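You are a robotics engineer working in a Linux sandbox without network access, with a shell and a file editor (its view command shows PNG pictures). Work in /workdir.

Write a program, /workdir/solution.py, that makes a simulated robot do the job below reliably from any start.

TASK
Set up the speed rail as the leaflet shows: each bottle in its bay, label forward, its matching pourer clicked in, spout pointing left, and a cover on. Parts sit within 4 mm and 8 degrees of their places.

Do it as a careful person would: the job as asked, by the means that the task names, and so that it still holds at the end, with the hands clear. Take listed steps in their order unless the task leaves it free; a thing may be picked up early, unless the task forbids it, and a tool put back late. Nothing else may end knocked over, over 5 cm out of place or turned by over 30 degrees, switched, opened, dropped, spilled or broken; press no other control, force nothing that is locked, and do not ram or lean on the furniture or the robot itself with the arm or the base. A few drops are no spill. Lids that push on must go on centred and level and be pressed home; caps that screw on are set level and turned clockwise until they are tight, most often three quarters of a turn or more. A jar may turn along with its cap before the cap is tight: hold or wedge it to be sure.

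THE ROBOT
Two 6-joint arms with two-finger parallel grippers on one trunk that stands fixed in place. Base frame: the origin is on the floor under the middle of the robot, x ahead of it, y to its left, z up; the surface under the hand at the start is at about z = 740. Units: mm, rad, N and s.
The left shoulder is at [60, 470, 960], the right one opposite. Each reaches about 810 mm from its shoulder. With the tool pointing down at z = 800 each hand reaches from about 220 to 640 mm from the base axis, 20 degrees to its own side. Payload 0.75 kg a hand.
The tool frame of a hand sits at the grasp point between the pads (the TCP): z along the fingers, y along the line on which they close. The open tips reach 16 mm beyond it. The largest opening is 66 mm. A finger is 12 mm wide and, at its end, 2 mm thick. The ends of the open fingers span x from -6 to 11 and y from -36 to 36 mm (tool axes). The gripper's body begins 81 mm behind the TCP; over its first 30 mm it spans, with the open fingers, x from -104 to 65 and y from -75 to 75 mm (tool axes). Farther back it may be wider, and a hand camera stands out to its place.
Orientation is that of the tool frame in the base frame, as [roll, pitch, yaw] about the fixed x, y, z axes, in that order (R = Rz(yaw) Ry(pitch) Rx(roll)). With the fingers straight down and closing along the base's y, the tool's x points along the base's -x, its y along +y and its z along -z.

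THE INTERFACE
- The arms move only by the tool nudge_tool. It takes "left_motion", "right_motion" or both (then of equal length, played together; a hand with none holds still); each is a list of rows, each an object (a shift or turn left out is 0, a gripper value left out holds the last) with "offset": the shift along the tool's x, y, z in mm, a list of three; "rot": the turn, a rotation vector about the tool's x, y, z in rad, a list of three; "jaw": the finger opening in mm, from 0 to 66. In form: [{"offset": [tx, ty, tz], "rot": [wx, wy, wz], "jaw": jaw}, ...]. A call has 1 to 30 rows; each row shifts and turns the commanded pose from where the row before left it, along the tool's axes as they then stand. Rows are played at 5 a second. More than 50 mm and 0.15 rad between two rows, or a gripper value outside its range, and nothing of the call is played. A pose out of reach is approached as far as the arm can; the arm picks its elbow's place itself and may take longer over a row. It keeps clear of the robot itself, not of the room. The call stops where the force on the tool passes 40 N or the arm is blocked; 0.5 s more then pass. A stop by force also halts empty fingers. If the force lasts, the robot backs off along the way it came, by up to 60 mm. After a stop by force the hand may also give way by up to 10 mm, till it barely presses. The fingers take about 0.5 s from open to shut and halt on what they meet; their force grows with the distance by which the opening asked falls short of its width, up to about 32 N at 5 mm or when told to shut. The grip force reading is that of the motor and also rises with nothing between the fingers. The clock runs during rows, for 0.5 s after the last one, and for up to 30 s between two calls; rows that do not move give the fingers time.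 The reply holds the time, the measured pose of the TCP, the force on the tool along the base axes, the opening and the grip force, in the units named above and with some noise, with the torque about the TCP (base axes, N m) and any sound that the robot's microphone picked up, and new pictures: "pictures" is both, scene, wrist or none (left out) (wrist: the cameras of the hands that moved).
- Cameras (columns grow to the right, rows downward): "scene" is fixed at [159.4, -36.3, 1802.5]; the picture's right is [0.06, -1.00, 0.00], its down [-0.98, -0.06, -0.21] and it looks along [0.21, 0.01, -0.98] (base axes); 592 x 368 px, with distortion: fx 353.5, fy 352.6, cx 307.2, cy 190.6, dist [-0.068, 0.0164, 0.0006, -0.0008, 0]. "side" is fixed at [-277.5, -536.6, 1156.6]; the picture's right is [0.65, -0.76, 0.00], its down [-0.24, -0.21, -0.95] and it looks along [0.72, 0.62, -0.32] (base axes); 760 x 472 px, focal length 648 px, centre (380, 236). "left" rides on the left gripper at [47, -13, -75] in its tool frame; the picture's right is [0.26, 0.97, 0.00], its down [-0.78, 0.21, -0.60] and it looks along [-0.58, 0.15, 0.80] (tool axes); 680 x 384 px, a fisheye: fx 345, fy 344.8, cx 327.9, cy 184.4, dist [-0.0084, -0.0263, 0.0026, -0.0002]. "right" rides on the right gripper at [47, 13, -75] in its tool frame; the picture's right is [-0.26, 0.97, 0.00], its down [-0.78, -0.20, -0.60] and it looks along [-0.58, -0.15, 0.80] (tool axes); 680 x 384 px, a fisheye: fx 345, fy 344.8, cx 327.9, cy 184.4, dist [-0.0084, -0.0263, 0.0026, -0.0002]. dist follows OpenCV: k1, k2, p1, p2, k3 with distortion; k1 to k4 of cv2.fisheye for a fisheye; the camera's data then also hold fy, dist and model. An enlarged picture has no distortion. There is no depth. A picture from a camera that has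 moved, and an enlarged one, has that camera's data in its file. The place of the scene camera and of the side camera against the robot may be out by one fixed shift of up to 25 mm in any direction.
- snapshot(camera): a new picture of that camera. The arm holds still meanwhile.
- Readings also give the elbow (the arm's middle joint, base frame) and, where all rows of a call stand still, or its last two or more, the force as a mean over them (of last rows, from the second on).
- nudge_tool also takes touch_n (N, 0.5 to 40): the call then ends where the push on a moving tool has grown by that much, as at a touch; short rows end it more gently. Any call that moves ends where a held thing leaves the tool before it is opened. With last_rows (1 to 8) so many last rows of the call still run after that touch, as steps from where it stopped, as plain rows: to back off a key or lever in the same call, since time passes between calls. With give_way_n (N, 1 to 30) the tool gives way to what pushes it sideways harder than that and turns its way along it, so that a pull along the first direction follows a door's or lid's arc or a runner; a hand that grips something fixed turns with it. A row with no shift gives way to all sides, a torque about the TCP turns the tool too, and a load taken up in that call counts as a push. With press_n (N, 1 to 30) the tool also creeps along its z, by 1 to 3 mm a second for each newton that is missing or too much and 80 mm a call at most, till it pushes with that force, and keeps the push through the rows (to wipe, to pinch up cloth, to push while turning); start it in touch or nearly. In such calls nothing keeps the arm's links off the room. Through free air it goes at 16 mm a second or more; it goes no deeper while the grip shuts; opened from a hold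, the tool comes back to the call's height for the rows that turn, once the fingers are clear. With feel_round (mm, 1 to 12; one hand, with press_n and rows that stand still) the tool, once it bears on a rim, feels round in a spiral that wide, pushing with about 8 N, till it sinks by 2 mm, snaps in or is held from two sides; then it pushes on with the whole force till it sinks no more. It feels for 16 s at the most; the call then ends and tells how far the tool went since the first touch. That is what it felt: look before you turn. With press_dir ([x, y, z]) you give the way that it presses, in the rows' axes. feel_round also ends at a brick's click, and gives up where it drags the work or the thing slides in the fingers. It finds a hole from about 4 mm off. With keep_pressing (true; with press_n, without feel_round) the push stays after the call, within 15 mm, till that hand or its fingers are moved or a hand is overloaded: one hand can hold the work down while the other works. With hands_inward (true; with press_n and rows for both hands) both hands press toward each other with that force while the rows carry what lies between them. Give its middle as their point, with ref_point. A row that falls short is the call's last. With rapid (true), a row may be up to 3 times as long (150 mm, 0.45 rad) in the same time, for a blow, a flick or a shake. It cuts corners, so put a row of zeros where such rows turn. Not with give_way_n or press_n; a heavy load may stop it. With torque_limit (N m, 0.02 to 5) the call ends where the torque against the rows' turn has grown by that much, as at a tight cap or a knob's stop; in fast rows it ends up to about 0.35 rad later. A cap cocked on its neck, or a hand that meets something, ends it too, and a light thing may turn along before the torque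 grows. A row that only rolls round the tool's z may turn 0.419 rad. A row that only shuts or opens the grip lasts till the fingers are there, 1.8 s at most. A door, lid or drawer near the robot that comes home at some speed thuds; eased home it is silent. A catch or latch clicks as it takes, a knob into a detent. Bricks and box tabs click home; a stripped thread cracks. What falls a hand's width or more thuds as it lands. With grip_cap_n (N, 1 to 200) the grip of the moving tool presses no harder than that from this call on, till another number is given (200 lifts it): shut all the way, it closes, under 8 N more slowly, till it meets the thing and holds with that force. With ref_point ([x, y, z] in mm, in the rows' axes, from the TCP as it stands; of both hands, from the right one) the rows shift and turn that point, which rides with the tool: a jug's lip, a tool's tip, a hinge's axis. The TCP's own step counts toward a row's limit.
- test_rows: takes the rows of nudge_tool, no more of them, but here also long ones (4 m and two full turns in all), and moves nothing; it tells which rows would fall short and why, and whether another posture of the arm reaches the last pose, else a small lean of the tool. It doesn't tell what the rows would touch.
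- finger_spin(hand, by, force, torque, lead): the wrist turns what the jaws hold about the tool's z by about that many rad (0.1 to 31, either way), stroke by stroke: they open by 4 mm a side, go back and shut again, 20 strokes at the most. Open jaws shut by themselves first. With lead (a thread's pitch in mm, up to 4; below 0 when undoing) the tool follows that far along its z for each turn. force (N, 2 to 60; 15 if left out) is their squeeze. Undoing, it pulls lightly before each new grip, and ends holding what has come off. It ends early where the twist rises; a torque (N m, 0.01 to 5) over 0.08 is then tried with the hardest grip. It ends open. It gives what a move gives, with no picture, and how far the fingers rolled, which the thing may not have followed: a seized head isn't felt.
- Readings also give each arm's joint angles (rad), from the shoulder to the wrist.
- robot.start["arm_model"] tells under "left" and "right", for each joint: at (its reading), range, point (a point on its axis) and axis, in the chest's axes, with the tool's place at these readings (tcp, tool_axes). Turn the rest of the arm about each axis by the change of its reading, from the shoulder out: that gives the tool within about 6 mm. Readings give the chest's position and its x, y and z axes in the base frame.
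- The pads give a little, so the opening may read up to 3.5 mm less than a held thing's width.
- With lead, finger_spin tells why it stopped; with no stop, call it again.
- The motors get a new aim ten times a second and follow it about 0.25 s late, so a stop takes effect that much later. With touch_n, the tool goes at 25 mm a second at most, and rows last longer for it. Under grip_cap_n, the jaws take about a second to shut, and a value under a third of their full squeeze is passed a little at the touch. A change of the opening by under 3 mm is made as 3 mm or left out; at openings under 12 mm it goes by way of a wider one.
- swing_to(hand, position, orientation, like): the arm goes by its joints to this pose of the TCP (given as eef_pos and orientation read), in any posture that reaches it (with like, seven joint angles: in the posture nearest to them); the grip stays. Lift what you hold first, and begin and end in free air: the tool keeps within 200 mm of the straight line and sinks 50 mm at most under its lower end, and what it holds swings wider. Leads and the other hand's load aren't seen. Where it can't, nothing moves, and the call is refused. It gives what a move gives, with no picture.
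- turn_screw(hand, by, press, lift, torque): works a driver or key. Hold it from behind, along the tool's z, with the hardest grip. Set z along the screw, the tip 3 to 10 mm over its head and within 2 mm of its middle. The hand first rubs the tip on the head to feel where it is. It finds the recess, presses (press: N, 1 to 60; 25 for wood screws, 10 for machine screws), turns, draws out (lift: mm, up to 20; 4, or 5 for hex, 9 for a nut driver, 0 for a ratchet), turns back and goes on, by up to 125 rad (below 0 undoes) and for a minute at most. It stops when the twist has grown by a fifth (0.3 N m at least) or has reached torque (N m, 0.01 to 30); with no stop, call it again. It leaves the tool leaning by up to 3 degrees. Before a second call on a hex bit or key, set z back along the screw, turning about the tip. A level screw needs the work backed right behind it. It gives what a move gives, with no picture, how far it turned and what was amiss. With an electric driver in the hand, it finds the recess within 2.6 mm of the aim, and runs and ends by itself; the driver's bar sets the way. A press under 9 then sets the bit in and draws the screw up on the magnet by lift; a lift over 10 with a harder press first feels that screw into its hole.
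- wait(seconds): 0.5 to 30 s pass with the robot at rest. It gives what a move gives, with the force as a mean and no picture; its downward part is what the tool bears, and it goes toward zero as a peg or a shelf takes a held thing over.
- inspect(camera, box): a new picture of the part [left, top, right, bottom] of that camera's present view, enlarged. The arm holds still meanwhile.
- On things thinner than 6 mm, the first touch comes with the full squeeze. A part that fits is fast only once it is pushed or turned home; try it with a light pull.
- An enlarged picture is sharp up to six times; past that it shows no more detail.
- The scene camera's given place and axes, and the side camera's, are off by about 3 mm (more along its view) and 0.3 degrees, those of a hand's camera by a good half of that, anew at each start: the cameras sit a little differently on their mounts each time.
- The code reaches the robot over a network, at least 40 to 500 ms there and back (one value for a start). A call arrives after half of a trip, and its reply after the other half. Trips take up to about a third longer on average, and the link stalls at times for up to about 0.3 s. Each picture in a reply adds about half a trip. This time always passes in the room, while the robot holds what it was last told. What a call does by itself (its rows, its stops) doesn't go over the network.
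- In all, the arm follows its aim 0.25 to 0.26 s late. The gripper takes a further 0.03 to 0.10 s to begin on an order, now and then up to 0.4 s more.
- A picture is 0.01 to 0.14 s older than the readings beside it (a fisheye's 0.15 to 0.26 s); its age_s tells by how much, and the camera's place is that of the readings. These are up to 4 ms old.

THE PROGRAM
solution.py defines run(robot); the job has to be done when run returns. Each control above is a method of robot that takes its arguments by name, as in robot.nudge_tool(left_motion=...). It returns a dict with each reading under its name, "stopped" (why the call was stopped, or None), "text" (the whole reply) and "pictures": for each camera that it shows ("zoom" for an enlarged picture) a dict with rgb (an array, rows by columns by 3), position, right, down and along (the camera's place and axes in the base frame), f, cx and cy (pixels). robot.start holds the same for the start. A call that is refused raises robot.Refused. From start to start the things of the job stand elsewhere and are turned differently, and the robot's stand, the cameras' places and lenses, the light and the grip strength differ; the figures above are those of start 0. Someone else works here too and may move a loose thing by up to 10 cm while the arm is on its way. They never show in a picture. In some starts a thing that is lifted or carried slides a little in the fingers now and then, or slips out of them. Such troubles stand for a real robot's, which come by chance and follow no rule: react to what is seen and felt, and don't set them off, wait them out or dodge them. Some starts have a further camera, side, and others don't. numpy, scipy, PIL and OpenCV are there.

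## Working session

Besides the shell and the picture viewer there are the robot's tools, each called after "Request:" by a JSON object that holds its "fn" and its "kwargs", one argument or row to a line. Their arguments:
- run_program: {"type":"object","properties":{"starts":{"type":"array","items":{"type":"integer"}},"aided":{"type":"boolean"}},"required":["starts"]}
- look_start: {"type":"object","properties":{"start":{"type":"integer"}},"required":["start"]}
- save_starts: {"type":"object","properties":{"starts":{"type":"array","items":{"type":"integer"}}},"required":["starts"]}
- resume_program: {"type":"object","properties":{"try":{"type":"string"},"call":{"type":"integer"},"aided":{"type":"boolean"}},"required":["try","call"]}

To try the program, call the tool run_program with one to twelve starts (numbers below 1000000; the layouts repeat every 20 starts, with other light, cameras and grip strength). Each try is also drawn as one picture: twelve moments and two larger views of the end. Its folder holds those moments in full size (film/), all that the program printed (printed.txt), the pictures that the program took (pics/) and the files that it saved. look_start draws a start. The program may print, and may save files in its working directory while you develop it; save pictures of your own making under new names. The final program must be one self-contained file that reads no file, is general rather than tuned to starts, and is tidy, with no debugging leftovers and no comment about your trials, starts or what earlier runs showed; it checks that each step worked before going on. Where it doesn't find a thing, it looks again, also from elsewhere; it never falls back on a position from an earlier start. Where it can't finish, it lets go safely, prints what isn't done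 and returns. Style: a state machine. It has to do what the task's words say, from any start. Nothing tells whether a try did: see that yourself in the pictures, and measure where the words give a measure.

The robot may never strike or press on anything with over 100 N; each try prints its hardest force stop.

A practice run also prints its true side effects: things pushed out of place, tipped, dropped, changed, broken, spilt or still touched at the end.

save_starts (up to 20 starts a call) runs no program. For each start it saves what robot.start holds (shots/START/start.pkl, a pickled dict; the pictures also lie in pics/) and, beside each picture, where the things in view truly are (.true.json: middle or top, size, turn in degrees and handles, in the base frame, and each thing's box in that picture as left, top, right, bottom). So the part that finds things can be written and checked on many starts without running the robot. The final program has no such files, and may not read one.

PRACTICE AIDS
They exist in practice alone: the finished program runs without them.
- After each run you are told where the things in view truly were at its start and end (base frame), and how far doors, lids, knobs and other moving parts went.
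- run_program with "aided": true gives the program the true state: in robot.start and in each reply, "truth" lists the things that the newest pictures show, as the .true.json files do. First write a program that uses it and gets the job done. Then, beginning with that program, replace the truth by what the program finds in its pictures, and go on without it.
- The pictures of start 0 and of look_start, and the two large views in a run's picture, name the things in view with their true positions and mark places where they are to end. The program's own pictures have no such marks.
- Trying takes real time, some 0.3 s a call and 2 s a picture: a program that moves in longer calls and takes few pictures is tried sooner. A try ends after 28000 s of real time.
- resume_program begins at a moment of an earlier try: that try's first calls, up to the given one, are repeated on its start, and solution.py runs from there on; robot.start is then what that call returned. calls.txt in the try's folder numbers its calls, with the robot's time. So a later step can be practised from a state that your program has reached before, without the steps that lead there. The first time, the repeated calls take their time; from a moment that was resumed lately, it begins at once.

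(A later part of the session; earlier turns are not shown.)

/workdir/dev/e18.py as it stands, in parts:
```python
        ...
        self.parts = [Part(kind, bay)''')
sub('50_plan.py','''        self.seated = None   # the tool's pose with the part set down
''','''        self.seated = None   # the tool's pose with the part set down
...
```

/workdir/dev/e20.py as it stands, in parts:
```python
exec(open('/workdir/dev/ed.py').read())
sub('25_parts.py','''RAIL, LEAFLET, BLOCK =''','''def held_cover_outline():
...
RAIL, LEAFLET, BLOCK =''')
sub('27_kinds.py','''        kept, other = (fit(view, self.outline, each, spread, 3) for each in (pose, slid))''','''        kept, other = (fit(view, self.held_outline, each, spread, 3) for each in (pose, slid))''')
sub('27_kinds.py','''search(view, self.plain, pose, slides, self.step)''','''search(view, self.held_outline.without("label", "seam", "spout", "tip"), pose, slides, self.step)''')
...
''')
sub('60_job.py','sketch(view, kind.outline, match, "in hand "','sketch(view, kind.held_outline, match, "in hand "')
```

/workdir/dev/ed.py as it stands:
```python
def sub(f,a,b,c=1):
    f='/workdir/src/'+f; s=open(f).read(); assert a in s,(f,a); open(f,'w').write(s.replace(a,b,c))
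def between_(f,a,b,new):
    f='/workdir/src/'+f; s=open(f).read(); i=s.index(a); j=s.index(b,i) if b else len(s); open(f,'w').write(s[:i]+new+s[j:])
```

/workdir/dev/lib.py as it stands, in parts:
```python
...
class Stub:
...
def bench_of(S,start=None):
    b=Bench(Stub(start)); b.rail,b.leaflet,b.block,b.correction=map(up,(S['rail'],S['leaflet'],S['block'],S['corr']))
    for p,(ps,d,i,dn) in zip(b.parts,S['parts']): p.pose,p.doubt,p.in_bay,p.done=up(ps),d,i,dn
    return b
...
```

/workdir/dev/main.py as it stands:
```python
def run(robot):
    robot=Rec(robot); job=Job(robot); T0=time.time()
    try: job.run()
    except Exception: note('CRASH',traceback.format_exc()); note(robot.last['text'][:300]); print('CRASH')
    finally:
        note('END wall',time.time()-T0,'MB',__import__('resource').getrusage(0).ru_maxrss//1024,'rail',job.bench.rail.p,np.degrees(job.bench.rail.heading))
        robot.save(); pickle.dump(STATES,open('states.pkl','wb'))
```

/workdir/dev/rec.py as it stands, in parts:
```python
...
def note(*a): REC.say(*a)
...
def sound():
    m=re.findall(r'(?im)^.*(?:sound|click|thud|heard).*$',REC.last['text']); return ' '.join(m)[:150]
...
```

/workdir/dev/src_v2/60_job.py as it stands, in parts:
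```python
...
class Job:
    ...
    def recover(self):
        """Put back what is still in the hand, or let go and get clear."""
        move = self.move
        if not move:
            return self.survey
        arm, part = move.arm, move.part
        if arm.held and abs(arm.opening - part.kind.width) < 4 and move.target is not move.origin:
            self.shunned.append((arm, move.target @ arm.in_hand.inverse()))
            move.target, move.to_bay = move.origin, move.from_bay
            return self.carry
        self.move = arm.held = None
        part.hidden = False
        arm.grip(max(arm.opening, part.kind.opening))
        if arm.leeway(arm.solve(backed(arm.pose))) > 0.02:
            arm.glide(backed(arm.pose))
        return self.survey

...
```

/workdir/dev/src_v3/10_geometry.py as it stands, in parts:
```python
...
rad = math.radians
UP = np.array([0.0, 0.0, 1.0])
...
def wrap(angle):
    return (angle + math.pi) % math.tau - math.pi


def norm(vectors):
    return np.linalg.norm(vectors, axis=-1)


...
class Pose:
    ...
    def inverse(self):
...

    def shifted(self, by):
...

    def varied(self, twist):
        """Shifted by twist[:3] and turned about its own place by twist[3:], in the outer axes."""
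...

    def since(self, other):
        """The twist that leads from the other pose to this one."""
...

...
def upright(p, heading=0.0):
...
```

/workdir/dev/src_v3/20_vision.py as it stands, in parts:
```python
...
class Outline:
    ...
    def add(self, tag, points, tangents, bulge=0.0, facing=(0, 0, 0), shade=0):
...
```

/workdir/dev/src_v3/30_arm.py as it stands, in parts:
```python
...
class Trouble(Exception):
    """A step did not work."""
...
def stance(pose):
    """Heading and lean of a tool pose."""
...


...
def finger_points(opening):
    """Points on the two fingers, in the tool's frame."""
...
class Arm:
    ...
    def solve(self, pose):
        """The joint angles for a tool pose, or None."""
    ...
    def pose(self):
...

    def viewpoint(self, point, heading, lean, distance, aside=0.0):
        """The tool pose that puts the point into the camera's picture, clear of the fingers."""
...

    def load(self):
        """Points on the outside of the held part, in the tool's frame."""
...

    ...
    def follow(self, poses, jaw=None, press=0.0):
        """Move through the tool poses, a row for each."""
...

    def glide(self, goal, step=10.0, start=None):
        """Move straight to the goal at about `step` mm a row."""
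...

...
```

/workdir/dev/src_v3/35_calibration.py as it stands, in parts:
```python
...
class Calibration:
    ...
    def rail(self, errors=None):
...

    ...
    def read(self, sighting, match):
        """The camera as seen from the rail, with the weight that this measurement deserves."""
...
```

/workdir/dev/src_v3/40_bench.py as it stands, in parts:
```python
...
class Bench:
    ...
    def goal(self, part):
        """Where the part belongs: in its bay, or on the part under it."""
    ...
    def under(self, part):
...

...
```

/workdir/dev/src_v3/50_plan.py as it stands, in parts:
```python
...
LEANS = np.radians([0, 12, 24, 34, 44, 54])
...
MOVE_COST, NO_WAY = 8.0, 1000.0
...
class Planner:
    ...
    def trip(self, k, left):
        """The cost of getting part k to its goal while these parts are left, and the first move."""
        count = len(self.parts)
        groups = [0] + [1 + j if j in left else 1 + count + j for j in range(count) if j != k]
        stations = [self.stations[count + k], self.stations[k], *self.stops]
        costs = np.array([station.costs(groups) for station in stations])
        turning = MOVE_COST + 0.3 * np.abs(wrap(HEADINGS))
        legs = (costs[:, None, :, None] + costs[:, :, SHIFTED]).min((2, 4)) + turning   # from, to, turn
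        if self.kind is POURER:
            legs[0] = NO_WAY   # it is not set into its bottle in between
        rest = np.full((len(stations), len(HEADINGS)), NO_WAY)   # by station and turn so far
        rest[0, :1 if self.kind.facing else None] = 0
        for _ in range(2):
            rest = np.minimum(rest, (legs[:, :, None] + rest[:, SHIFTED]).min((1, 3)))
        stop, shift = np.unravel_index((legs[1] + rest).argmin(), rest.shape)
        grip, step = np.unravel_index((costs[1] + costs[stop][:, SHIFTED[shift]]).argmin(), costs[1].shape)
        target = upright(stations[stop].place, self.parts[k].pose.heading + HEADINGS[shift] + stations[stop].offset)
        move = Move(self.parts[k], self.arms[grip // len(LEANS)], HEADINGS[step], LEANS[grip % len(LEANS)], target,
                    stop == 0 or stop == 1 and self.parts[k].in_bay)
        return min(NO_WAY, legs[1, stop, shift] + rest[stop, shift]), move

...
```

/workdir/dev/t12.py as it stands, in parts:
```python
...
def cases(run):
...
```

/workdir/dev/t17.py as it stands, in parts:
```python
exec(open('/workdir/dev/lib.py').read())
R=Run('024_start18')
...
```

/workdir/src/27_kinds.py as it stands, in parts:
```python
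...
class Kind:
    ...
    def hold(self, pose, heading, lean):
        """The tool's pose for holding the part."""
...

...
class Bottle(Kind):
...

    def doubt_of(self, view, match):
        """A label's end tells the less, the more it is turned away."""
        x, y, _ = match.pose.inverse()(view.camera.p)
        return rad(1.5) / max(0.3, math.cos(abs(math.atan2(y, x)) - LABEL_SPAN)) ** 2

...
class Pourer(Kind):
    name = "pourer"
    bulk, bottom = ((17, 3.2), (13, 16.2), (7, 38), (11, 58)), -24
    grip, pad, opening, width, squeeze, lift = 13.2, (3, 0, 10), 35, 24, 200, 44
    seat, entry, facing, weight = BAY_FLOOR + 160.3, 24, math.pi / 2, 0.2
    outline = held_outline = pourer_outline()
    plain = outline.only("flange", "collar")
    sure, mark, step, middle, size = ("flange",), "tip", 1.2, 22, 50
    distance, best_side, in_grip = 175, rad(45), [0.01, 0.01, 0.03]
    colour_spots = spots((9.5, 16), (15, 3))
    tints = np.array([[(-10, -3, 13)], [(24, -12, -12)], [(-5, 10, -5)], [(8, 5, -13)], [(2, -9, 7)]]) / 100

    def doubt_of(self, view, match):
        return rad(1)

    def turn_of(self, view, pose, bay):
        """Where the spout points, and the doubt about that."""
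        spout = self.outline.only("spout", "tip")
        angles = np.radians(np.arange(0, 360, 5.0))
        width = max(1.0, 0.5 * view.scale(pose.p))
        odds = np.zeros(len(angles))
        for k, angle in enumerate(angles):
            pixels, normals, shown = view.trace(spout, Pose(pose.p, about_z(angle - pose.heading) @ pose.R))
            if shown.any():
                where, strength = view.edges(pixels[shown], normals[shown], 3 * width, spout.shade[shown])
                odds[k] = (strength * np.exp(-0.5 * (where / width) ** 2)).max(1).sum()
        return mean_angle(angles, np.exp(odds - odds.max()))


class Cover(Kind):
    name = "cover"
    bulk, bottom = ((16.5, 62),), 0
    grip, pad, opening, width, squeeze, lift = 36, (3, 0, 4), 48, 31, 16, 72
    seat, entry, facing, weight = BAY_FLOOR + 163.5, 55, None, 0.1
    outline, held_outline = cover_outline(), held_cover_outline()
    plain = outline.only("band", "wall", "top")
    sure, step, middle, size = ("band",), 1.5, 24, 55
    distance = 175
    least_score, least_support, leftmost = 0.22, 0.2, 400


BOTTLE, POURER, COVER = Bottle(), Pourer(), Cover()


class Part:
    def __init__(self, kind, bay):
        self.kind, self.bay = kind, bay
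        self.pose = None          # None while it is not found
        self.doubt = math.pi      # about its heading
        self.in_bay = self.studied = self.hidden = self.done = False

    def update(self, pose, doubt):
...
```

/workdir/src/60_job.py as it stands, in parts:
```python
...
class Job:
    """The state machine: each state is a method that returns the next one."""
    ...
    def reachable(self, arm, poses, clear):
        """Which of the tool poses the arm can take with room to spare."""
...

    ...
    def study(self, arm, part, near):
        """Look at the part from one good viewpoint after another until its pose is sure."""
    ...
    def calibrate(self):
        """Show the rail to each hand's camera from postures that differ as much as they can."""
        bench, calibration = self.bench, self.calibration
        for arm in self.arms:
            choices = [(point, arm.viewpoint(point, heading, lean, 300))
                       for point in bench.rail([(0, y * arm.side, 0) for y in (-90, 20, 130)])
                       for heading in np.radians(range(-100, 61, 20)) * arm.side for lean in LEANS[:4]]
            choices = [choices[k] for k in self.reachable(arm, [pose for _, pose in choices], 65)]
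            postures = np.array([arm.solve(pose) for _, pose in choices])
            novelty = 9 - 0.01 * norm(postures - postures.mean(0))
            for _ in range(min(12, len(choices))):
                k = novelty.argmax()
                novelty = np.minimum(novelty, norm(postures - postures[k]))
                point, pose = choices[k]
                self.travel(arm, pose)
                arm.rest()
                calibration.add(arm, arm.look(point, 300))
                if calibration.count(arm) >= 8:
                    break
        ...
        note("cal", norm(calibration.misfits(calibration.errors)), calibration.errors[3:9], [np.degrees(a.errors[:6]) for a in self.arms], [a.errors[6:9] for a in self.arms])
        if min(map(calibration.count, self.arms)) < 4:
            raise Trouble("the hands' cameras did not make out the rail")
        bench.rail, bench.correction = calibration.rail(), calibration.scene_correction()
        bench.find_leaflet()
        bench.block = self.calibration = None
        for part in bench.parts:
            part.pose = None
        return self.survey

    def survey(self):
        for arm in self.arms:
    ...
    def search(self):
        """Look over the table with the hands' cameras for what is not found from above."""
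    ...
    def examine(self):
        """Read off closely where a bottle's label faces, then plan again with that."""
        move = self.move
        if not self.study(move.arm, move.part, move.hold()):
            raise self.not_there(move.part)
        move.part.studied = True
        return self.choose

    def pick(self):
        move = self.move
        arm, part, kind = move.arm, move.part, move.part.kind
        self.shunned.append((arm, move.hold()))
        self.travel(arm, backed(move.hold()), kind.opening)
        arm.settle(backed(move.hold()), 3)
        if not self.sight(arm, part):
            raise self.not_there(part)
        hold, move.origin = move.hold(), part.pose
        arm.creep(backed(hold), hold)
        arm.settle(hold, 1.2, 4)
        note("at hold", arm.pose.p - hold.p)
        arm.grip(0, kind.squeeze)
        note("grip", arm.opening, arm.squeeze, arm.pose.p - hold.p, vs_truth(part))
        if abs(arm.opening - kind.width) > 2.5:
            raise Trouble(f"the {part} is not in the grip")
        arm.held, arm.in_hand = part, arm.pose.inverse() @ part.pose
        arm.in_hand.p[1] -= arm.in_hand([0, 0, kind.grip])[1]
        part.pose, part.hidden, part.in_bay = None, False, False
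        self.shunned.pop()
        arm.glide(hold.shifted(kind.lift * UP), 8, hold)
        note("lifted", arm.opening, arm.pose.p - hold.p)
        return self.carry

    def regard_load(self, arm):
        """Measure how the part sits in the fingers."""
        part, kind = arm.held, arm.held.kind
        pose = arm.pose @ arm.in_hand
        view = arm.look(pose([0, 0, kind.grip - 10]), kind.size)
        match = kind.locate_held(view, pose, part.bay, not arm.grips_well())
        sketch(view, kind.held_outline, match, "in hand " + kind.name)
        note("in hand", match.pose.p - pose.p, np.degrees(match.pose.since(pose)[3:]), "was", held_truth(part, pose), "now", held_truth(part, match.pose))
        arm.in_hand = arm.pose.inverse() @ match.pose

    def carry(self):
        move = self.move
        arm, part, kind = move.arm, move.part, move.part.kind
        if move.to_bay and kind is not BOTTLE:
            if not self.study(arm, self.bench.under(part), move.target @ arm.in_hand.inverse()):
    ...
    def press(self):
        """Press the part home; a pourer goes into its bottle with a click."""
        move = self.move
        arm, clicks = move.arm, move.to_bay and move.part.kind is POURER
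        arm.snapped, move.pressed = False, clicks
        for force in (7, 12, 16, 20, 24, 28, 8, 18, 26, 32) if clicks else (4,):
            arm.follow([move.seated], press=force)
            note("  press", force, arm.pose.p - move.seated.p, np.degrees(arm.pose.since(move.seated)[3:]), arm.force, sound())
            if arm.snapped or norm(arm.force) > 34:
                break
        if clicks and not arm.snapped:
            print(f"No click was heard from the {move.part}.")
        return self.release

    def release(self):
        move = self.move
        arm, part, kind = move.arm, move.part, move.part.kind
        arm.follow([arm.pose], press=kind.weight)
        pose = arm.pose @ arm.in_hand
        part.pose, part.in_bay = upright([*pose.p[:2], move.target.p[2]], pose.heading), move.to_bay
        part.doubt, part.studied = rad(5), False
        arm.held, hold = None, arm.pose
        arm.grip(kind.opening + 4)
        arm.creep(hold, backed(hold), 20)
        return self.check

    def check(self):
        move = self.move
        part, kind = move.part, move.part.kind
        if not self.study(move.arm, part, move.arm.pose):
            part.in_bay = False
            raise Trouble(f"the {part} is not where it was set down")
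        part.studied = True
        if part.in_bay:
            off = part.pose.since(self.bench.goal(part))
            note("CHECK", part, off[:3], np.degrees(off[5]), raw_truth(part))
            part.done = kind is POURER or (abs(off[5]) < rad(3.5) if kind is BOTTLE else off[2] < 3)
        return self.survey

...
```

View /workdir/dev/a.png

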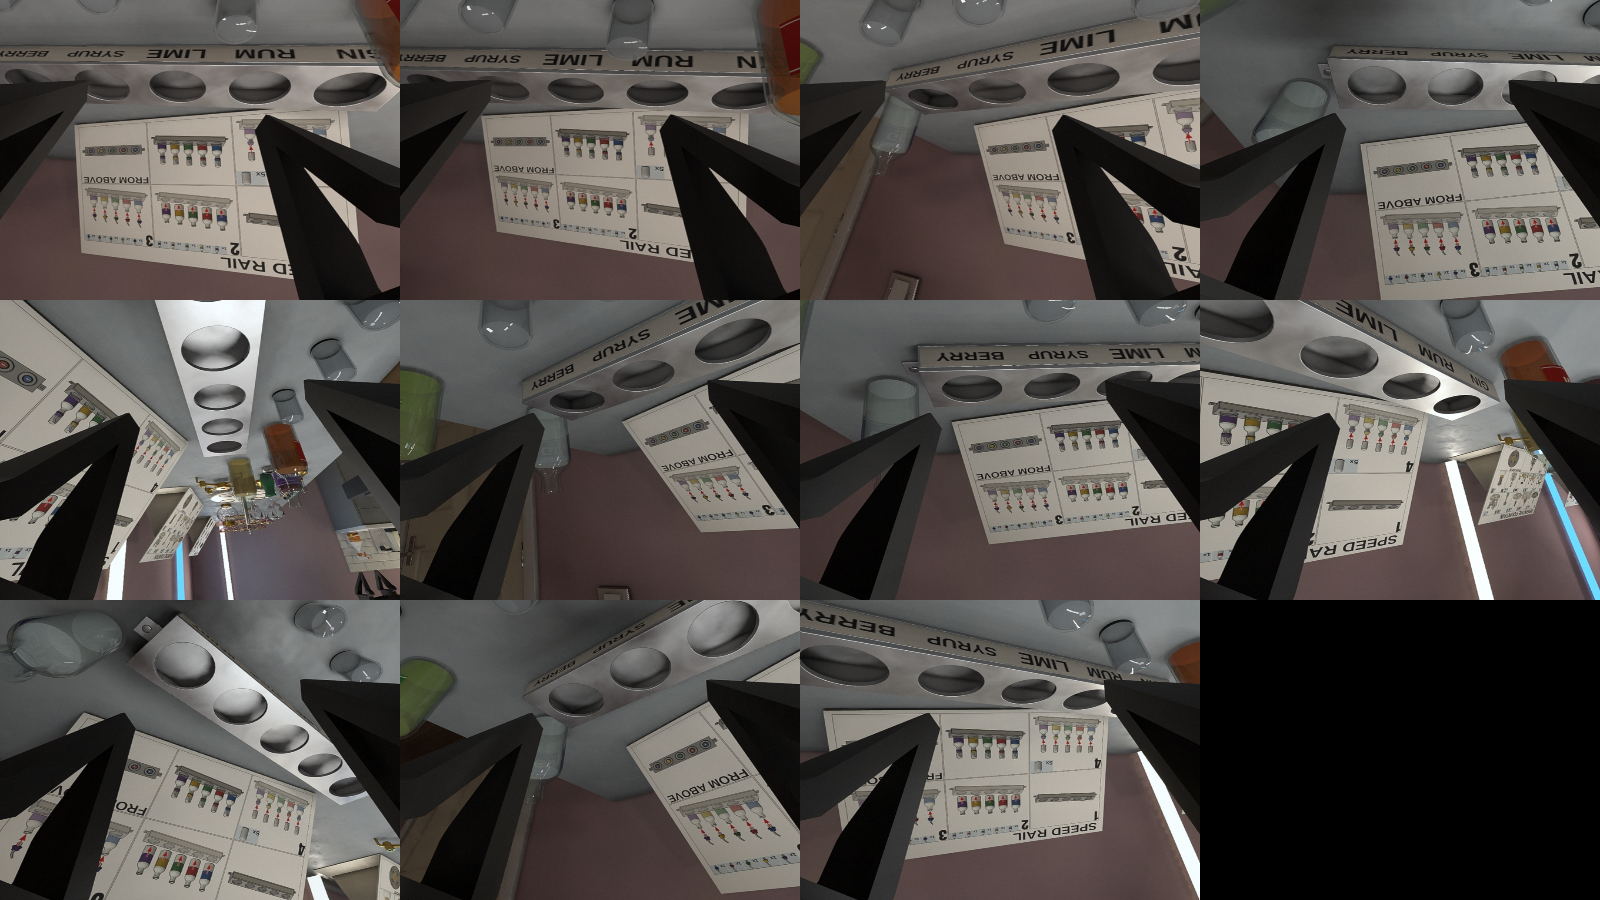

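```bash
cd /workdir; cat > dev/t18.py <<'E'
exec(open('/workdir/dev/lib.py').read())
import time
seen=set()
for d in sorted(glob.glob('/workdir/runs/02[1-9]_start*/states.pkl'))[::-1]:
    run=d.split('/')[-2]; k=int(run.split('start')[1])%20
    if k in seen: continue
    seen.add(k)
    ST=pickle.load(open(d,'rb')); S=ST[min(ST)][1]; start=pickle.load(open(d.replace('states','log'),'rb'))[0]
    job=Job(Stub(start)); job.bench=b=bench_of(S,start); row=[]
    for arm in job.arms:
        for dists,leans,hs in (((300,),LEANS[:4],range(-100,61,20)),((300,360),LEANS[:4],range(-100,61,20)),((280,340,400),LEANS[:5],range(-100,61,20))):
            t=time.time()
            ch=[arm.viewpoint(p,h,l,ds) for p in b.rail([(0,y*arm.side,0) for y in (-90,20,130)]) for h in np.radians(hs)*arm.side for l in leans for ds in dists]
            ok=job.reachable(arm,ch,65); Q=np.array([arm.solve(ch[i]) for i in ok])
            row.append(f'{len(ok):3d}({np.sqrt(Q.var(0).sum()):.2f})')
    print(k,b.rail.p.round(),*row)
E
python dev/t18.py
```

```text
18 [570. -63. 783.]   3(0.35)  21(1.00)  46(1.18)  36(1.04)  77(1.13) 132(1.35)
17 [519.  -7. 783.]  37(1.07)  77(1.13) 130(1.27)  43(1.15)  90(1.20) 150(1.36)
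16 [557. -55. 783.]   8(0.71)  31(1.03)  54(1.14)  37(1.10)  83(1.19) 145(1.38)
14 [513.   6. 783.]  39(1.08)  85(1.15) 137(1.28)  31(1.07)  74(1.15) 123(1.30)
13 [571.  87. 783.]  46(1.17)  93(1.21) 144(1.32)  17(0.85)  38(0.91)  73(1.16)
12 [451. -63. 783.]  35(1.08)  74(1.13) 114(1.18)  70(1.27) 135(1.29) 203(1.36)
8 [458.  -1. 783.]  44(1.09)  92(1.16) 140(1.25)  47(1.15)  98(1.20) 162(1.35)
7 [463.  94. 783.]  62(1.34) 133(1.37) 196(1.41)  35(1.05)  71(1.09) 119(1.30)
2 [504. -22. 783.]  43(1.12)  87(1.17) 140(1.29)  38(1.12)  87(1.19) 142(1.33)
11 [491.  89. 783.]  60(1.23) 126(1.30) 206(1.42)  19(0.93)  44(1.01)  87(1.30)
10 [442.  39. 783.]  59(1.22) 120(1.25) 179(1.30)  44(1.13)  89(1.17) 138(1.24)
1 [553. -68. 783.]  12(0.85)  34(0.97)  61(1.14)  47(1.20)  93(1.22) 159(1.40)
9 [524.  44. 783.]  41(1.15)  88(1.20) 148(1.35)  26(1.00)  62(1.11) 110(1.35)
6 [458.  29. 783.]  53(1.19) 110(1.23) 168(1.28)  47(1.17)  95(1.22) 147(1.29)
15 [519.   1. 783.]  41(1.11)  85(1.17) 138(1.29)  40(1.11)  84(1.18) 141(1.33)
5 [509.  10. 783.]  43(1.13)  90(1.18) 149(1.36)  39(1.08)  82(1.14) 136(1.37)
4 [564.  78. 783.]  53(1.26) 103(1.28) 168(1.38)  20(0.90)  43(0.95)  77(1.15)
3 [473. 124. 783.]  70(1.30) 139(1.33) 222(1.43)  19(0.91)  46(1.03)  86(1.28)
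0 [451.  48. 783.]  65(1.26) 128(1.29) 194(1.34)  43(1.14)  87(1.20) 135(1.28)
```

```bash
cd /workdir; grep -B14 -A22 STUCK runs/024_start17/out.txt | cut -c1-190; echo; grep -A28 "MOVE berry pourer" runs/023_start10/out.txt | cut -c1-190
```

```text
[326]   see bottle 2 foot0.54 body0.80 shoulder0.17 level0.87 drink0.29 neck0.60 label0.83 seam0.98
[326] sight 1.8 syrup bottle: [-4.1   3.25  2.83] -0±2
[338] missing []
[338] MOVE syrup bottle right [ 0.   24.   55.43] [282.9  -67.75 742.83] [505.85 -89.79 744.  ] True
[340]   see bottle 99 body0.57 shoulder0.31 level0.68 drink0.31 neck0.39
[340] sight 99.09 syrup bottle: [-4.42  5.67 -1.79] -0±2
[345] at hold [ 0.96 -0.37  0.08]
[346] grip 26.3 25.9 [ 1.6  -0.83  0.11] syrup bottle: [-4.42  4.67 -1.79] -0±2
[347] lifted 26.3 [ 1.98  0.34 64.17]
[350]   see in hand bottle foot0.00 body0.39 shoulder0.23 level0.63 drink0.30 neck0.56 label0.84
[350] in hand [-0.37  0.51  1.45] [-0.08 -0.07 -0.  ] was [-6.03  5.16 -0.62] -0.9 tilt 1 now [-6.4   5.67  0.83] -0.9 tilt 1
[356] entry [ 0.65  0.11 -0.9 ]
[357]   down 34.4 [3.28 0.89 4.43] [9.2 7.1 1.3] 
[358]   down 25.8 [ 5.16  3.43 13.16] [ 6.   5.1 11.9] 
[358] STUCK [ 5.16  3.43 38.96] [ 6.   5.1 11.9]
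[360]   see in hand bottle body0.32 shoulder0.38 level0.40 drink0.39 neck0.22 label0.69
[360] in hand [ 0.28 -0.66 -1.57] [-0.24 -0.09 -0.  ] was [-3.65  8.75  0.87] -1.2 tilt 2 now [-3.38  8.09 -0.69] -1.2 tilt 2
[363] entry [-0.09 -0.21  0.61]
[364]   down 34.4 [0.67 0.5  1.09] [2.2 0.6 0.5] 
[365]   down 25.8 [ 0.34  1.09 -0.59] [ 1.1  1.9 -0.1] 
[366]   down 17.2 [0.33 0.94 0.65] [1.8 1.  0.8] 
[367]   down 8.6 [0.44 1.13 1.27] [1.1 1.7 0.5] 
[368]   down 0.0 [0.61 1.   0.03] [1.3 1.5 0.4] 
[369]   press 4 [ 0.68 -0.56 -0.27] [0.08 0.1  0.1 ] [-0.3  0.5  6.3] 
[378]   see bottle 2 body0.78 shoulder0.31 level0.70 drink0.42 neck0.47 label0.86 seam0.95
[378] sight 1.98 syrup bottle: [-4.08  5.44  1.35] 1±2
[378] CHECK syrup bottle [ 2.08 -1.77  1.35] 1.82 ([512.0, -97.0, 744.0], -179.0, 0)
[390] missing []
[390] MOVE berry bottle left [-80.  24.   0.] [277.65 340.55 739.71] [280.86 -64.71 740.  ] False
[394]   see bottle 2 foot0.82 body0.46 shoulder0.33 level0.77 drink0.29 neck0.61 label0.72 seam0.85
[394] sight 2.43 berry bottle: [-5.84  4.65 -0.29] 1±2
[394] MOVE berry bottle left [-80.  24.   0.] [276.16 339.65 739.71] [280.86 -64.71 740.  ] False
[396]   see bottle 93 body0.63 shoulder0.27 level0.69 drink0.33 neck0.55
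[396] sight 93.36 berry bottle: [-3.61  3.93  0.11] 1±2
[401] at hold [-1.15 -0.13 -0.55]
[402] grip 26.7 25.9 [-1.47 -0.31 -1.12] berry bottle: [-2.61  3.93  0.11] 1±2
[403] lifted 26.7 [-0.1  -1.59 63.09]

[461] MOVE berry pourer right [60.   24.   27.55] [320.2  116.69 772.06] [ 467.22 -121.49  904.3 ] True
[464]   see pourer 1 flange0.92 collar0.73 spout0.87 tip0.91
[464] sight 1.0 berry pourer: [2.97 5.38 0.51] 1±1
[469] at hold [-0.11 -0.45 -0.53]
[470] grip 24.1 32.7 [ 0.25 -0.02 -0.53] berry pourer: [1.97 5.38 0.51] 1±1
[471] lifted 24.1 [-0.11 -0.03 41.13]
[474]   see bottle 2 body0.88 shoulder0.35 level0.73 drink0.77 label0.94 seam0.76
[474] sight 1.54 berry bottle: [6.36 7.35 1.21] 2±2
[477]   see in hand pourer flange0.89 collar0.59 spout0.90 tip0.53
[477] in hand [-0.43  0.9   0.34] [-0.12 -0.38  0.08] was [6.24 7.11 1.48] 0.6 tilt 0 now [5.81 8.01 1.82] 0.7 tilt 0
[480] entry [-0.71 -0.51  0.47]
[481]   down 21.0 [-1.02 -0.71 -0.41] [2.1 1.1 2.3] 
[482]   down 14.0 [-0.51 -0.39  0.96] [2.2 1.5 4.8] 
[483]   down 7.0 [-0.99 -0.77  0.26] [0.4 0.6 3.3] 
[484]   down 0.0 [-0.2  -0.45  2.87] [1.5 1.2 6.1] 
[485]   press 7 [-0.48 -0.46  2.63] [-0.46 -0.88  0.82] [ 1.1  2.5 15.9] 
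[486]   press 12 [-0.95 -1.29  1.57] [-1.49 -1.26  0.77] [ 0.9  3.3 21.6] heard: snap
[494]   see pourer 1 flange0.90 collar0.77 spout0.87 tip0.86
[494] sight 1.0 berry pourer: [6.12 7.23 0.74] 1±1
[494] CHECK berry pourer [-0.24 -1.12  0.74] 5.65 ([461.0, -130.0, 904.3], 96.0, 0)
[505] missing []
[505] MOVE gin pourer left [ 30.    12.   -20.82] [327.37 168.3  772.05] [461.47 220.16 904.3 ] True
[507]   see pourer 1 flange0.90 collar0.74 spout0.86 tip0.97
[507] sight 1.0 gin pourer: [1.67 5.15 0.81] 2±1
[512] at hold [0.11 0.32 1.03]
[513] grip 24.0 33.2 [0.58 0.73 0.81] gin pourer: [0.67 5.15 0.81] 2±1
[514] lifted 24.0 [ 0.03 -0.58 43.02]
[517]   see bottle 2 body0.62 shoulder0.29 level0.73 drink0.44 neck0.39 label0.86 seam0.99
[517] sight 1.92 gin bottle: [0.24 7.08 0.85] 2±2
```

```bash
cd /workdir; cat dev/fin.py; grep -h "CHECK.*pourer" runs/02[3-4]*/out.txt | python -c "
import sys,re,numpy as np
o=[]
for l in sys.stdin:
    m=re.search(r'\] (-?[\d.]+) \(\[.*\], (-?[\d.]+), ',l)
    if m: o.append((float(m[1]),float(m[2])-90))
o=np.array(o); print(len(o),o.mean(0),o.std(0),np.abs(o).max(0),(o[:,0]-o[:,1]).std(),np.abs(o[:,0]-o[:,1]).max()); print(o[np.abs(o).max(1)>2.5])"
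```

```text
exec(open('/workdir/dev/lib.py').read())
def final(run):
    R=Run(run); T={}; covers=[]
    idx=[i for i,e in enumerate(R.log) if e[0]=='inspect' and e[2]['camera']=='scene' and e[3].get('truth')][-10:]
    for i in idx:
        for t in R.log[i][3]['truth']:
            if 'cover' in t['name']: covers.append(t)
            else: T[t['name']]=t
    B=np.array([T[f'{d} batch bottle']['centre'] for d in DRINKS],float)
    ST=pickle.load(open(R.dir+'/states.pkl','rb')); rail=up(ST[max(ST)][1]['rail'])
    G=rail(np.array([[0,85*(2-k),0] for k in range(5)])); E=(B-G)[:,:2]; c=E.mean(0)
    print(run,'offset',c)
    for k,(d,col) in enumerate(zip(DRINKS,('blue','red','green','yellow','purple'))):
        p=T[col+' pourer']; cv=min(covers,key=lambda t:norm(np.array(t['centre'][:2])-p['centre'][:2]))
        print(f"  {d:6s} bottle {E[k]-c} z{B[k,2]:.0f} yaw {T[d+' batch bottle']['yaw']}  pourer {np.array(p['centre'])-B[k]-[0,0,97]} yaw {p['yaw']}  cover {np.array(cv['centre'])-p['centre']-[0,0,17]} tilt {cv['tilt']}")
if __name__=='__main__':
    for r in sys.argv[1:]: final(r)
55 [-0.03309091 -0.21818182] [1.55545828 1.52185185] [5.65 6.  ] 0.8375915097409253 2.3200000000000003
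[[ 5.65  6.  ]
 [-2.37 -3.  ]
 [ 2.53  2.  ]
 [-3.34 -3.  ]
 [-1.96 -3.  ]
 [-5.15 -3.  ]]
```

```bash
cd /workdir; python - <<'E'
import glob,re,numpy as np
for d in sorted(glob.glob('runs/02[1-9]*/out.txt')):
    o=[]
    for l in open(d):
        if 'press' in l and 'snap' in l:
            m=re.search(r'press (\d+) .*\[ *(-?[\d.]+) +(-?[\d.]+) +(-?[\d.]+) *\] heard',l); o.append(f'{m[1]}/{float(m[4]):.0f}')
        elif 'snap' in l: o.append('early')
    if o: print(d.split('/')[1],*o)
E
grep -h "CHECK.*pourer" runs/02[1-4]*/out.txt | python -c "
import sys,re,numpy as np
o=np.array([[float(x) for x in re.search(r'pourer \[(.*?)\]',l)[1].split()] for l in sys.stdin]); print(len(o),o.mean(0),o.std(0),o.min(0),o.max(0))"
grep -h "CHECK.*cover" runs/02[1-4]*/out.txt | python -c "
import sys,re,numpy as np
o=np.array([[float(x) for x in re.search(r'cover \[(.*?)\]',l)[1].split()] for l in sys.stdin]); print(len(o),o.mean(0),o.std(0),o.min(0),o.max(0))"
grep -h "CHECK.*bottle" runs/02[1-4]*/out.txt | python -c "
import sys,re,numpy as np
o=np.array([[float(x) for x in ' '.join(re.search(r'bottle \[(.*?)\] (\S+)',l).groups()).split()] for l in sys.stdin]); print(len(o),o.mean(0),o.std(0),o.min(0),o.max(0))"
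```

```text
021_start0 16/18 12/19 12/17 16/22 24/24
021_start3 12/20 24/24 16/22 12/19 12/18
021_start4 20/20 12/16 12/18 20/20 12/18
021_start5 12/18 12/16 12/14 12/19 7/15
022_start15 20/26 16/22 12/18 12/19 16/20
022_start6 20/28 12/20 12/17 16/21 12/16
022_start8 12/17 20/23 20/22 16/22
022_start9 20/24 12/23 12/16 16/22 16/23
023_start1 16/22 20/25 12/16 12/19 16/24
023_start10 16/21 12/22 16/23 12/19 16/20
023_start11 16/21 12/20 12/15 16/21 12/16
023_start2 16/22 16/21 16/18 12/18 12/17
023_start7 12/19 20/20 7/17 12/19 12/16
023_start8 12/20 16/23 16/21 16/21 16/23
024_start12 12/20 12/18 12/17 16/22 16/19
024_start13 16/18 12/18 16/24 16/18 12/19
024_start14 12/24 16/21 16/21 16/23 16/22
024_start16 16/23 16/18 16/21 16/20 12/18
024_start17 16/20 12/18 20/24 12/17 16/20
94 [-0.10106383  0.09478723  1.01414894] [0.76076735 0.95851806 0.45691009] [-2.02 -3.42 -0.48] [1.55 4.33 2.23]
90 [ 1.15355556 -0.11266667 -1.28855556] [1.10256601 1.22802624 1.07067015] [-1.94 -3.72 -5.76] [4.36 2.5  0.81]
102 [ 0.62333333 -0.0077451   0.47990196 -0.16686275] [1.00268202 1.13022721 0.4672248  1.17710844] [-1.91 -2.35 -1.11 -5.1 ] [2.77 2.42 1.81 3.05]
```

```bash
cd /workdir; for r in 023_start11 024_start12; do grep -B7 -A1 "TROUBLE" runs/$r/out.txt | grep "MOVE\|grip\|TROUBLE" | cut -c1-150; done; grep -B7 -A1 "TROUBLE" runs/022_start*/out.txt runs/021_start*/out.txt | grep "MOVE\|TROUBLE" | cut -c1-170; grep -B6 -A3 "not in the grip" runs/024_start14/out.txt | cut -c1-170
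```

```text
[466] MOVE berry bottle right [100.    24.   -65.77] [284.72  18.32 740.61] [511.22 -79.2  744.  ] True
[475] grip 26.4 32.8 [-0.06  0.82  0.75] berry bottle: [ 0.94 -1.67 -0.37] -0±2
[476] TROUBLE pick stopped in row 6 (right hand): the held thing left the tool; the commanded pose is now the measured one 
[196] MOVE gin bottle left [-70.    12.    19.62] [296.47 -12.83 740.53] [458.59 109.73 744.  ] True
[204] grip 26.2 30.8 [-0.37  0.61 -0.51] gin bottle: [-1.02 -1.47  0.41] 1±2
[205] TROUBLE pick stopped in row 5 (left hand): the held thing left the tool; the commanded pose is now the measured one 
[406] MOVE syrup bottle left [-80.  12.  20.] [447.59 237.   740.86] [294.02 -10.85 740.  ] False
[413] grip 25.8 31.1 [ 0.48  0.35 -1.27] syrup bottle: [-3.28 -1.07  0.43] 1±2
[414] TROUBLE pick stopped in row 5 (left hand): the held thing left the tool; the commanded pose is now the measured one 
runs/022_start6/out.txt-[155] MOVE gin bottle right [30. 24.  0.] [ 613.27 -300.26  740.45] [239.45  16.63 740.  ] False
runs/022_start6/out.txt:[164] TROUBLE pick stopped in row 6 (right hand): the held thing left the tool; the commanded pose is now the measured one 
runs/022_start6/out.txt-[776] MOVE rum cover left [-50.    24.    -0.79] [370.8  -60.61 739.98] [465.76 117.05 907.5 ] True
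runs/022_start6/out.txt:[779] TROUBLE pick the rum cover is not where it was 
runs/022_start8/out.txt:[635] TROUBLE carry the lime pourer has slipped 
runs/022_start8/out.txt:[691] TROUBLE choose there is no way to go on with the pourers 
runs/022_start8/out.txt:[743] TROUBLE choose there is no way to go on with the pourers 
runs/022_start8/out.txt:[795] TROUBLE choose there is no way to go on with the pourers 
runs/022_start8/out.txt:[847] TROUBLE choose there is no way to go on with the pourers 
runs/022_start8/out.txt:[899] TROUBLE choose there is no way to go on with the pourers 
runs/022_start8/out.txt:[951] TROUBLE choose there is no way to go on with the pourers 
runs/022_start8/out.txt:[1003] TROUBLE choose there is no way to go on with the pourers 
runs/022_start8/out.txt:[1055] TROUBLE choose there is no way to go on with the pourers 
runs/022_start8/out.txt:[1107] TROUBLE choose there is no way to go on with the pourers 
runs/022_start8/out.txt:[1159] TROUBLE choose there is no way to go on with the pourers 
runs/022_start9/out.txt-[570] MOVE syrup pourer right [ 60.    34.   -22.47] [307.44 175.73 772.05] [515.04 -49.01 904.3 ] True
runs/022_start9/out.txt:[579] TROUBLE pick the syrup pourer is not in the grip 
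runs/022_start9/out.txt-[599] MOVE syrup pourer right [ 40.    44.   -18.47] [295.7  157.91 772.03] [515.04 -49.01 904.3 ] True
runs/022_start9/out.txt:[607] TROUBLE pick the syrup pourer is not in the grip 
runs/021_start0/out.txt:[960] TROUBLE choose there is no way to go on with the covers 3.24 times; it has an f, cx and cy of its own 
runs/021_start0/out.txt:[971] TROUBLE choose there is no way to go on with the covers 3.24 times; it has an f, cx and cy of its own 
runs/021_start1/out.txt:[121] TROUBLE insert something is in the way time_s: 168.7 | left_eef_pos: [170.8, 705.1, 1122.6] | left_orientation: [3.129, 0.019, -2.072] | lef
runs/021_start1/out.txt:[122] TROUBLE carry stopped in row 4 (right hand): the force on the tool passed its limit at 40 N (the readings are from after the stop); the comm
runs/021_start1/out.txt-[137] MOVE lime bottle right [60.   34.    2.79] [557.52 -61.5  740.02] [554.61 -61.89 744.  ] True
runs/021_start1/out.txt:[147] TROUBLE examine the lime bottle is not where it was 2.00 times; it has an f, cx and cy of its own 
runs/021_start1/out.txt-[161] MOVE lime bottle right [60.   34.    2.79] [557.52 -61.5  740.02] [554.61 -61.89 744.  ] True
runs/021_start1/out.txt:[171] TROUBLE examine the lime bottle is not where it was 1.99 times; it has an f, cx and cy of its own 
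runs/021_start1/out.txt-[192] MOVE lime bottle right [70.   34.   -8.44] [554.76 -56.72 740.22] [554.61 -61.89 744.  ] True
runs/021_start1/out.txt:[196] TROUBLE pick the lime bottle is not where it was 1.53 times; it has an f, cx and cy of its own 
runs/021_start1/out.txt-[210] MOVE lime bottle right [70.   34.   -8.44] [554.76 -56.72 740.22] [554.61 -61.89 744.  ] True
runs/021_start1/out.txt:[215] TROUBLE pick the lime bottle is not where it was 1.54 times; it has an f, cx and cy of its own 
runs/021_start1/out.txt-[229] MOVE lime bottle right [70.   34.   -8.44] [554.76 -56.72 740.22] [554.61 -61.89 744.  ] True
runs/021_start1/out.txt:[234] TROUBLE pick the lime bottle is not where it was 1.54 times; it has an f, cx and cy of its own 
runs/021_start1/out.txt-[248] MOVE lime bottle right [70.   34.   -8.44] [554.76 -56.72 740.22] [554.61 -61.89 744.  ] True
runs/021_start1/out.txt:[253] TROUBLE pick the lime bottle is not where it was 1.54 times; it has an f, cx and cy of its own 
runs/021_start2/out.txt:[315] TROUBLE insert stopped in row 1 (right hand): the force on the tool passed its limit at 40 N (the readings are from after the stop); the com
runs/021_start2/out.txt:[316] TROUBLE carry stopped in row 3 (right hand): the force on the tool passed its limit at 40 N (the readings are from after the stop); the comm
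runs/021_start2/out.txt:[517] TROUBLE choose there is no way to go on with the bottles 3.06 times; it has an f, cx and cy of its own 
runs/021_start2/out.txt:[527] TROUBLE choose there is no way to go on with the bottles 3.06 times; it has an f, cx and cy of its own 
runs/021_start2/out.txt:[537] TROUBLE choose there is no way to go on with the bottles 3.06 times; it has an f, cx and cy of its own 
runs/021_start2/out.txt:[547] TROUBLE choose there is no way to go on with the bottles 3.06 times; it has an f, cx and cy of its own 
runs/021_start2/out.txt:[557] TROUBLE choose there is no way to go on with the bottles 3.06 times; it has an f, cx and cy of its own 
runs/021_start2/out.txt:[567] TROUBLE choose there is no way to go on with the bottles 3.06 times; it has an f, cx and cy of its own 
runs/021_start3/out.txt-[354] MOVE gin bottle right [30. 12.  0.] [ 585.25 -193.64  739.53] [296.4    2.39 740.  ] False
runs/021_start3/out.txt:[364] TROUBLE carry stopped in row 4 (right hand): the force on the tool passed its limit at 44 N (the readings are from after the stop); the comm
runs/021_start4/out.txt:[664] TROUBLE choose there is no way to go on with the pourers 3.47 times; it has an f, cx and cy of its own 
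runs/021_start4/out.txt-[817] MOVE gin cover left [-40.    12.    -0.14] [440.54  43.27 740.01] [564.36 256.92 907.5 ] True
runs/021_start4/out.txt:[820] TROUBLE pick the gin cover is not where it was 2.58 times; it has an f, cx and cy of its own 
[476] missing []
[476] MOVE rum pourer left [-110.     24.     74.59] [318.15  -9.16 772.06] [518.81  74.   904.3 ] True
[479]   see pourer 1 flange0.87 collar0.74 spout0.64 tip0.93
[479] sight 1.0 rum pourer: [ 6.31 -0.05 -2.2 ] -1±0
[484] at hold [ 0.14 -0.41 -1.25]
[485] grip 32.4 30.1 [ 0.39 -0.91 -1.12] rum pourer: [ 6.31  0.95 -2.2 ] -0±0
[485] TROUBLE pick the rum pourer is not in the grip 
[501] missing []
[501] MOVE berry pourer right [60.   12.   44.59] [340.12  38.14 772.06] [ 515.87 -178.62  904.3 ] True
[504]   see pourer 1 flange0.89 collar0.77 spout0.83 tip0.91
```

```bash
cd /workdir; cat > dev/t19.py <<'E'
exec(open('/workdir/dev/t12.py').read().split("if __name__")[0])
out=[]
for run in sys.argv[1:]:
    for c in cases(run):
        if c['kind'] is POURER and c['inhand']:
            t=c['inhand'].inverse(); f=t(np.concatenate(finger_points(24)))
            out.append([np.degrees(stance(c['tool'])[1]),t(POURER.pad)[2],f[:,2].min(),c['inhand']([0,0,POURER.grip])[0]])
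out=np.array(out)
for l in (0,12,24,34,44,54):
    x=out[np.abs(out[:,0]-l)<5]
    if len(x): print(l,len(x),x.mean(0),x.std(0),x.min(0),x.max(0))
E
python dev/t19.py $(ls runs | grep "02[34]" | grep -v start18)
```

```text
0 4 [-0.17 11.81  6.18  2.75] [0.15 1.25 1.2  0.34] [-0.38 10.42  4.87  2.36] [ 0.02 13.84  8.14  3.17]
12 22 [12.11 12.79  6.29  3.47] [0.26 0.69 0.68 0.7 ] [11.42 11.2   4.71  2.25] [12.52 14.13  7.59  4.63]
24 17 [24.12 12.48  5.37  2.91] [0.17 0.74 0.75 0.83] [23.81 11.32  4.15  1.96] [24.42 13.51  6.43  4.55]
34 10 [33.99 13.    5.6   3.45] [0.21 0.53 0.52 0.8 ] [33.63 11.74  4.39  2.03] [34.31 13.84  6.45  5.  ]
44 6 [44.   13.08  5.61  2.84] [0.11 0.44 0.42 0.53] [43.82 12.31  4.85  1.96] [44.16 13.54  5.99  3.4 ]
```

```bash
cd /workdir; cat > dev/e21.py <<'E'
exec(open('/workdir/dev/ed.py').read())
sub('60_job.py','''[(point, arm.viewpoint(point, heading, lean, 300))
''','''[(point, arm.viewpoint(point, heading, lean, distance)) for distance in (300, 360)
''')
sub('60_job.py','range(min(12, len(choices)))','range(min(16, len(choices)))')
sub('27_kinds.py','squeeze, lift = 13.2,','squeeze, lift = 14,')
sub('27_kinds.py','''        self.in_bay = self.studied = self.hidden = self.done = False
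''','''        self.in_bay = self.studied = self.hidden = self.clicked = self.done = False
        self.checks = 0           # how often it was checked in its place
''')
sub('27_kinds.py','''    def doubt_of(self, view, match):
        """A label's end''','''    def sits_right(self, part, off):
        return off[2] < 4 and abs(off[5]) < rad(min(2.5 + part.checks, 6.5))

    def doubt_of(self, view, match):
        """A label's end''')
sub('27_kinds.py','''    def doubt_of(self, view, match):
        return rad(1)
''','''    def sits_right(self, part, off):
        return off[2] < (4 if part.clicked else 2) and abs(off[5]) < rad(min(4.5 + part.checks, 7.5))

    def doubt_of(self, view, match):
        return rad(1)
''')
sub('27_kinds.py','''    least_score, least_support, leftmost = 0.22, 0.2, 400
''','''    least_score, least_support, leftmost = 0.22, 0.2, 400

    def sits_right(self, part, off):
        return off[2] < 3
''')
sub('50_plan.py','''            legs[0] = NO_WAY   # it is not set into its bottle in between
''','''            legs[0] = NO_WAY   # once in its bottle, it stays there
            if self.parts[k].in_bay:
                legs[:, 1:] = NO_WAY
''')
sub('60_job.py','''        self.shunned.pop()
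        arm.glide(hold.shifted(kind.lift * UP), 8, hold)
        note("lifted", arm.opening, arm.pose.p - hold.p)
        return self.carry
''','''        self.shunned.pop()
        if kind is POURER and move.from_bay:
            return self.trim
        arm.glide(hold.shifted(kind.lift * UP), 8, hold)
        note("lifted", arm.opening, arm.pose.p - hold.p)
        return self.carry

    def trim(self):
        """Turn a pourer where it sits; its bottle turns with it, so the two share what is amiss."""
        move = self.move
        arm, bottle = move.arm, self.bench.under(move.part)
        move.pressed, pose = True, arm.pose @ arm.in_hand
        angle = (wrap(move.target.heading - pose.heading) + wrap(self.bench.goal(bottle).heading - bottle.pose.heading)) / 2
        move.seated = pose.varied([0, 0, 0, 0, 0, angle]) @ arm.in_hand.inverse()
        arm.glide(move.seated, 4)
        note("trim", np.degrees(angle), arm.pose.since(move.seated), arm.force)
        bottle.pose = upright(bottle.pose.p, bottle.pose.heading + angle)
        return self.press
''')
between_('60_job.py','''        arm, clicks = move.arm''','''        return self.release

    def release''','''        arm, part = move.arm, move.part
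        move.pressed = move.to_bay and part.kind is POURER
        arm.snapped = False
        for force in (7, 12, 16, 20, 24, 28, 8, 18, 26, 32) if move.pressed and not part.clicked else (4,):
            arm.follow([move.seated], press=force)
            note("  press", force, arm.pose.p - move.seated.p, np.degrees(arm.pose.since(move.seated)[3:]), arm.force, sound())
            if arm.snapped or norm(arm.force) > 34:
                break
''')
sub('60_job.py','''        part.doubt, part.studied = rad(5), False
''','''        part.doubt, part.studied = rad(5), False
        part.clicked |= move.pressed and arm.snapped
''')
between_('60_job.py','''            part.done = kind is POURER''','''        return self.survey

    def recover''','''            part.checks += 1
            part.done = part.kind.sits_right(part, off)
            if not part.done:
                raise Trouble(f"the {part} does not sit right yet")
''')
sub('60_job.py','''        move = self.move
        part, kind = move.part, move.part.kind
        if not self.study(move.arm, part, move.arm.pose):''','''        arm, part = self.move.arm, self.move.part
        if not self.study(arm, part, arm.pose):''')
E
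python dev/e21.py; sed -n '/def press/,/def recover/p' src/60_job.py
```

```text
    def press(self):
        """Press the part home; a pourer goes into its bottle with a click."""
        move = self.move
        arm, part = move.arm, move.part
        move.pressed = move.to_bay and part.kind is POURER
        arm.snapped = False
        for force in (7, 12, 16, 20, 24, 28, 8, 18, 26, 32) if move.pressed and not part.clicked else (4,):
            arm.follow([move.seated], press=force)
            note("  press", force, arm.pose.p - move.seated.p, np.degrees(arm.pose.since(move.seated)[3:]), arm.force, sound())
            if arm.snapped or norm(arm.force) > 34:
                break
        return self.release

    def release(self):
        move = self.move
        arm, part, kind = move.arm, move.part, move.part.kind
        arm.follow([arm.pose], press=kind.weight)
        pose = arm.pose @ arm.in_hand
        part.pose, part.in_bay = upright([*pose.p[:2], move.target.p[2]], pose.heading), move.to_bay
        part.doubt, part.studied = rad(5), False
        part.clicked |= move.pressed and arm.snapped
        arm.held, hold = None, arm.pose
        arm.grip(kind.opening + 4)
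        arm.creep(hold, backed(hold), 20)
        return self.check

    def check(self):
        arm, part = self.move.arm, self.move.part
        if not self.study(arm, part, arm.pose):
            part.in_bay = False
            raise Trouble(f"the {part} is not where it was set down")
        part.studied = True
        if part.in_bay:
            off = part.pose.since(self.bench.goal(part))
            note("CHECK", part, off[:3], np.degrees(off[5]), raw_truth(part))
            part.checks += 1
            part.done = part.kind.sits_right(part, off)
            if not part.done:
                raise Trouble(f"the {part} does not sit right yet")
        return self.survey

    def recover(self):
```

```bash
cd /workdir; cat > dev/e22.py <<'E'
exec(open('/workdir/dev/ed.py').read())
sub('27_kinds.py','return off[2] < (4 if part.clicked else 2) and abs','return (part.clicked or part.checks > 2) and off[2] < 4 and abs')
sub('60_job.py','''        move.pressed = move.to_bay and part.kind is POURER
        arm.snapped = False
''','''        move.pressed = move.to_bay and part.kind is POURER
''')
sub('60_job.py','''        arm.held, arm.in_hand = part, arm.pose.inverse() @ part.pose
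''','''        arm.held, arm.in_hand, arm.snapped = part, arm.pose.inverse() @ part.pose, False
''')
sub('60_job.py','''            part.in_bay = False
            raise Trouble(f"the {part} is not where it was set down")''','''            part.in_bay = part.clicked
            raise Trouble(f"the {part} is not where it was set down")''')
E
python dev/e22.py; cat > dev/inj_trim.py <<'E'
_carry=Job.carry
def carry(self):
    m=self.move
    if m.to_bay and m.part.kind is POURER and m.part.bay==2 and not m.setbacks: m.target=m.target.varied([0,0,0,0,0,rad(7.5)])
    return _carry(self)
Job.carry=carry
E
dev/mk.sh dev/inj_trim.py dev/main.py; python -c "import ast;ast.parse(open('solution.py').read())"
```

```text
(no output)
```

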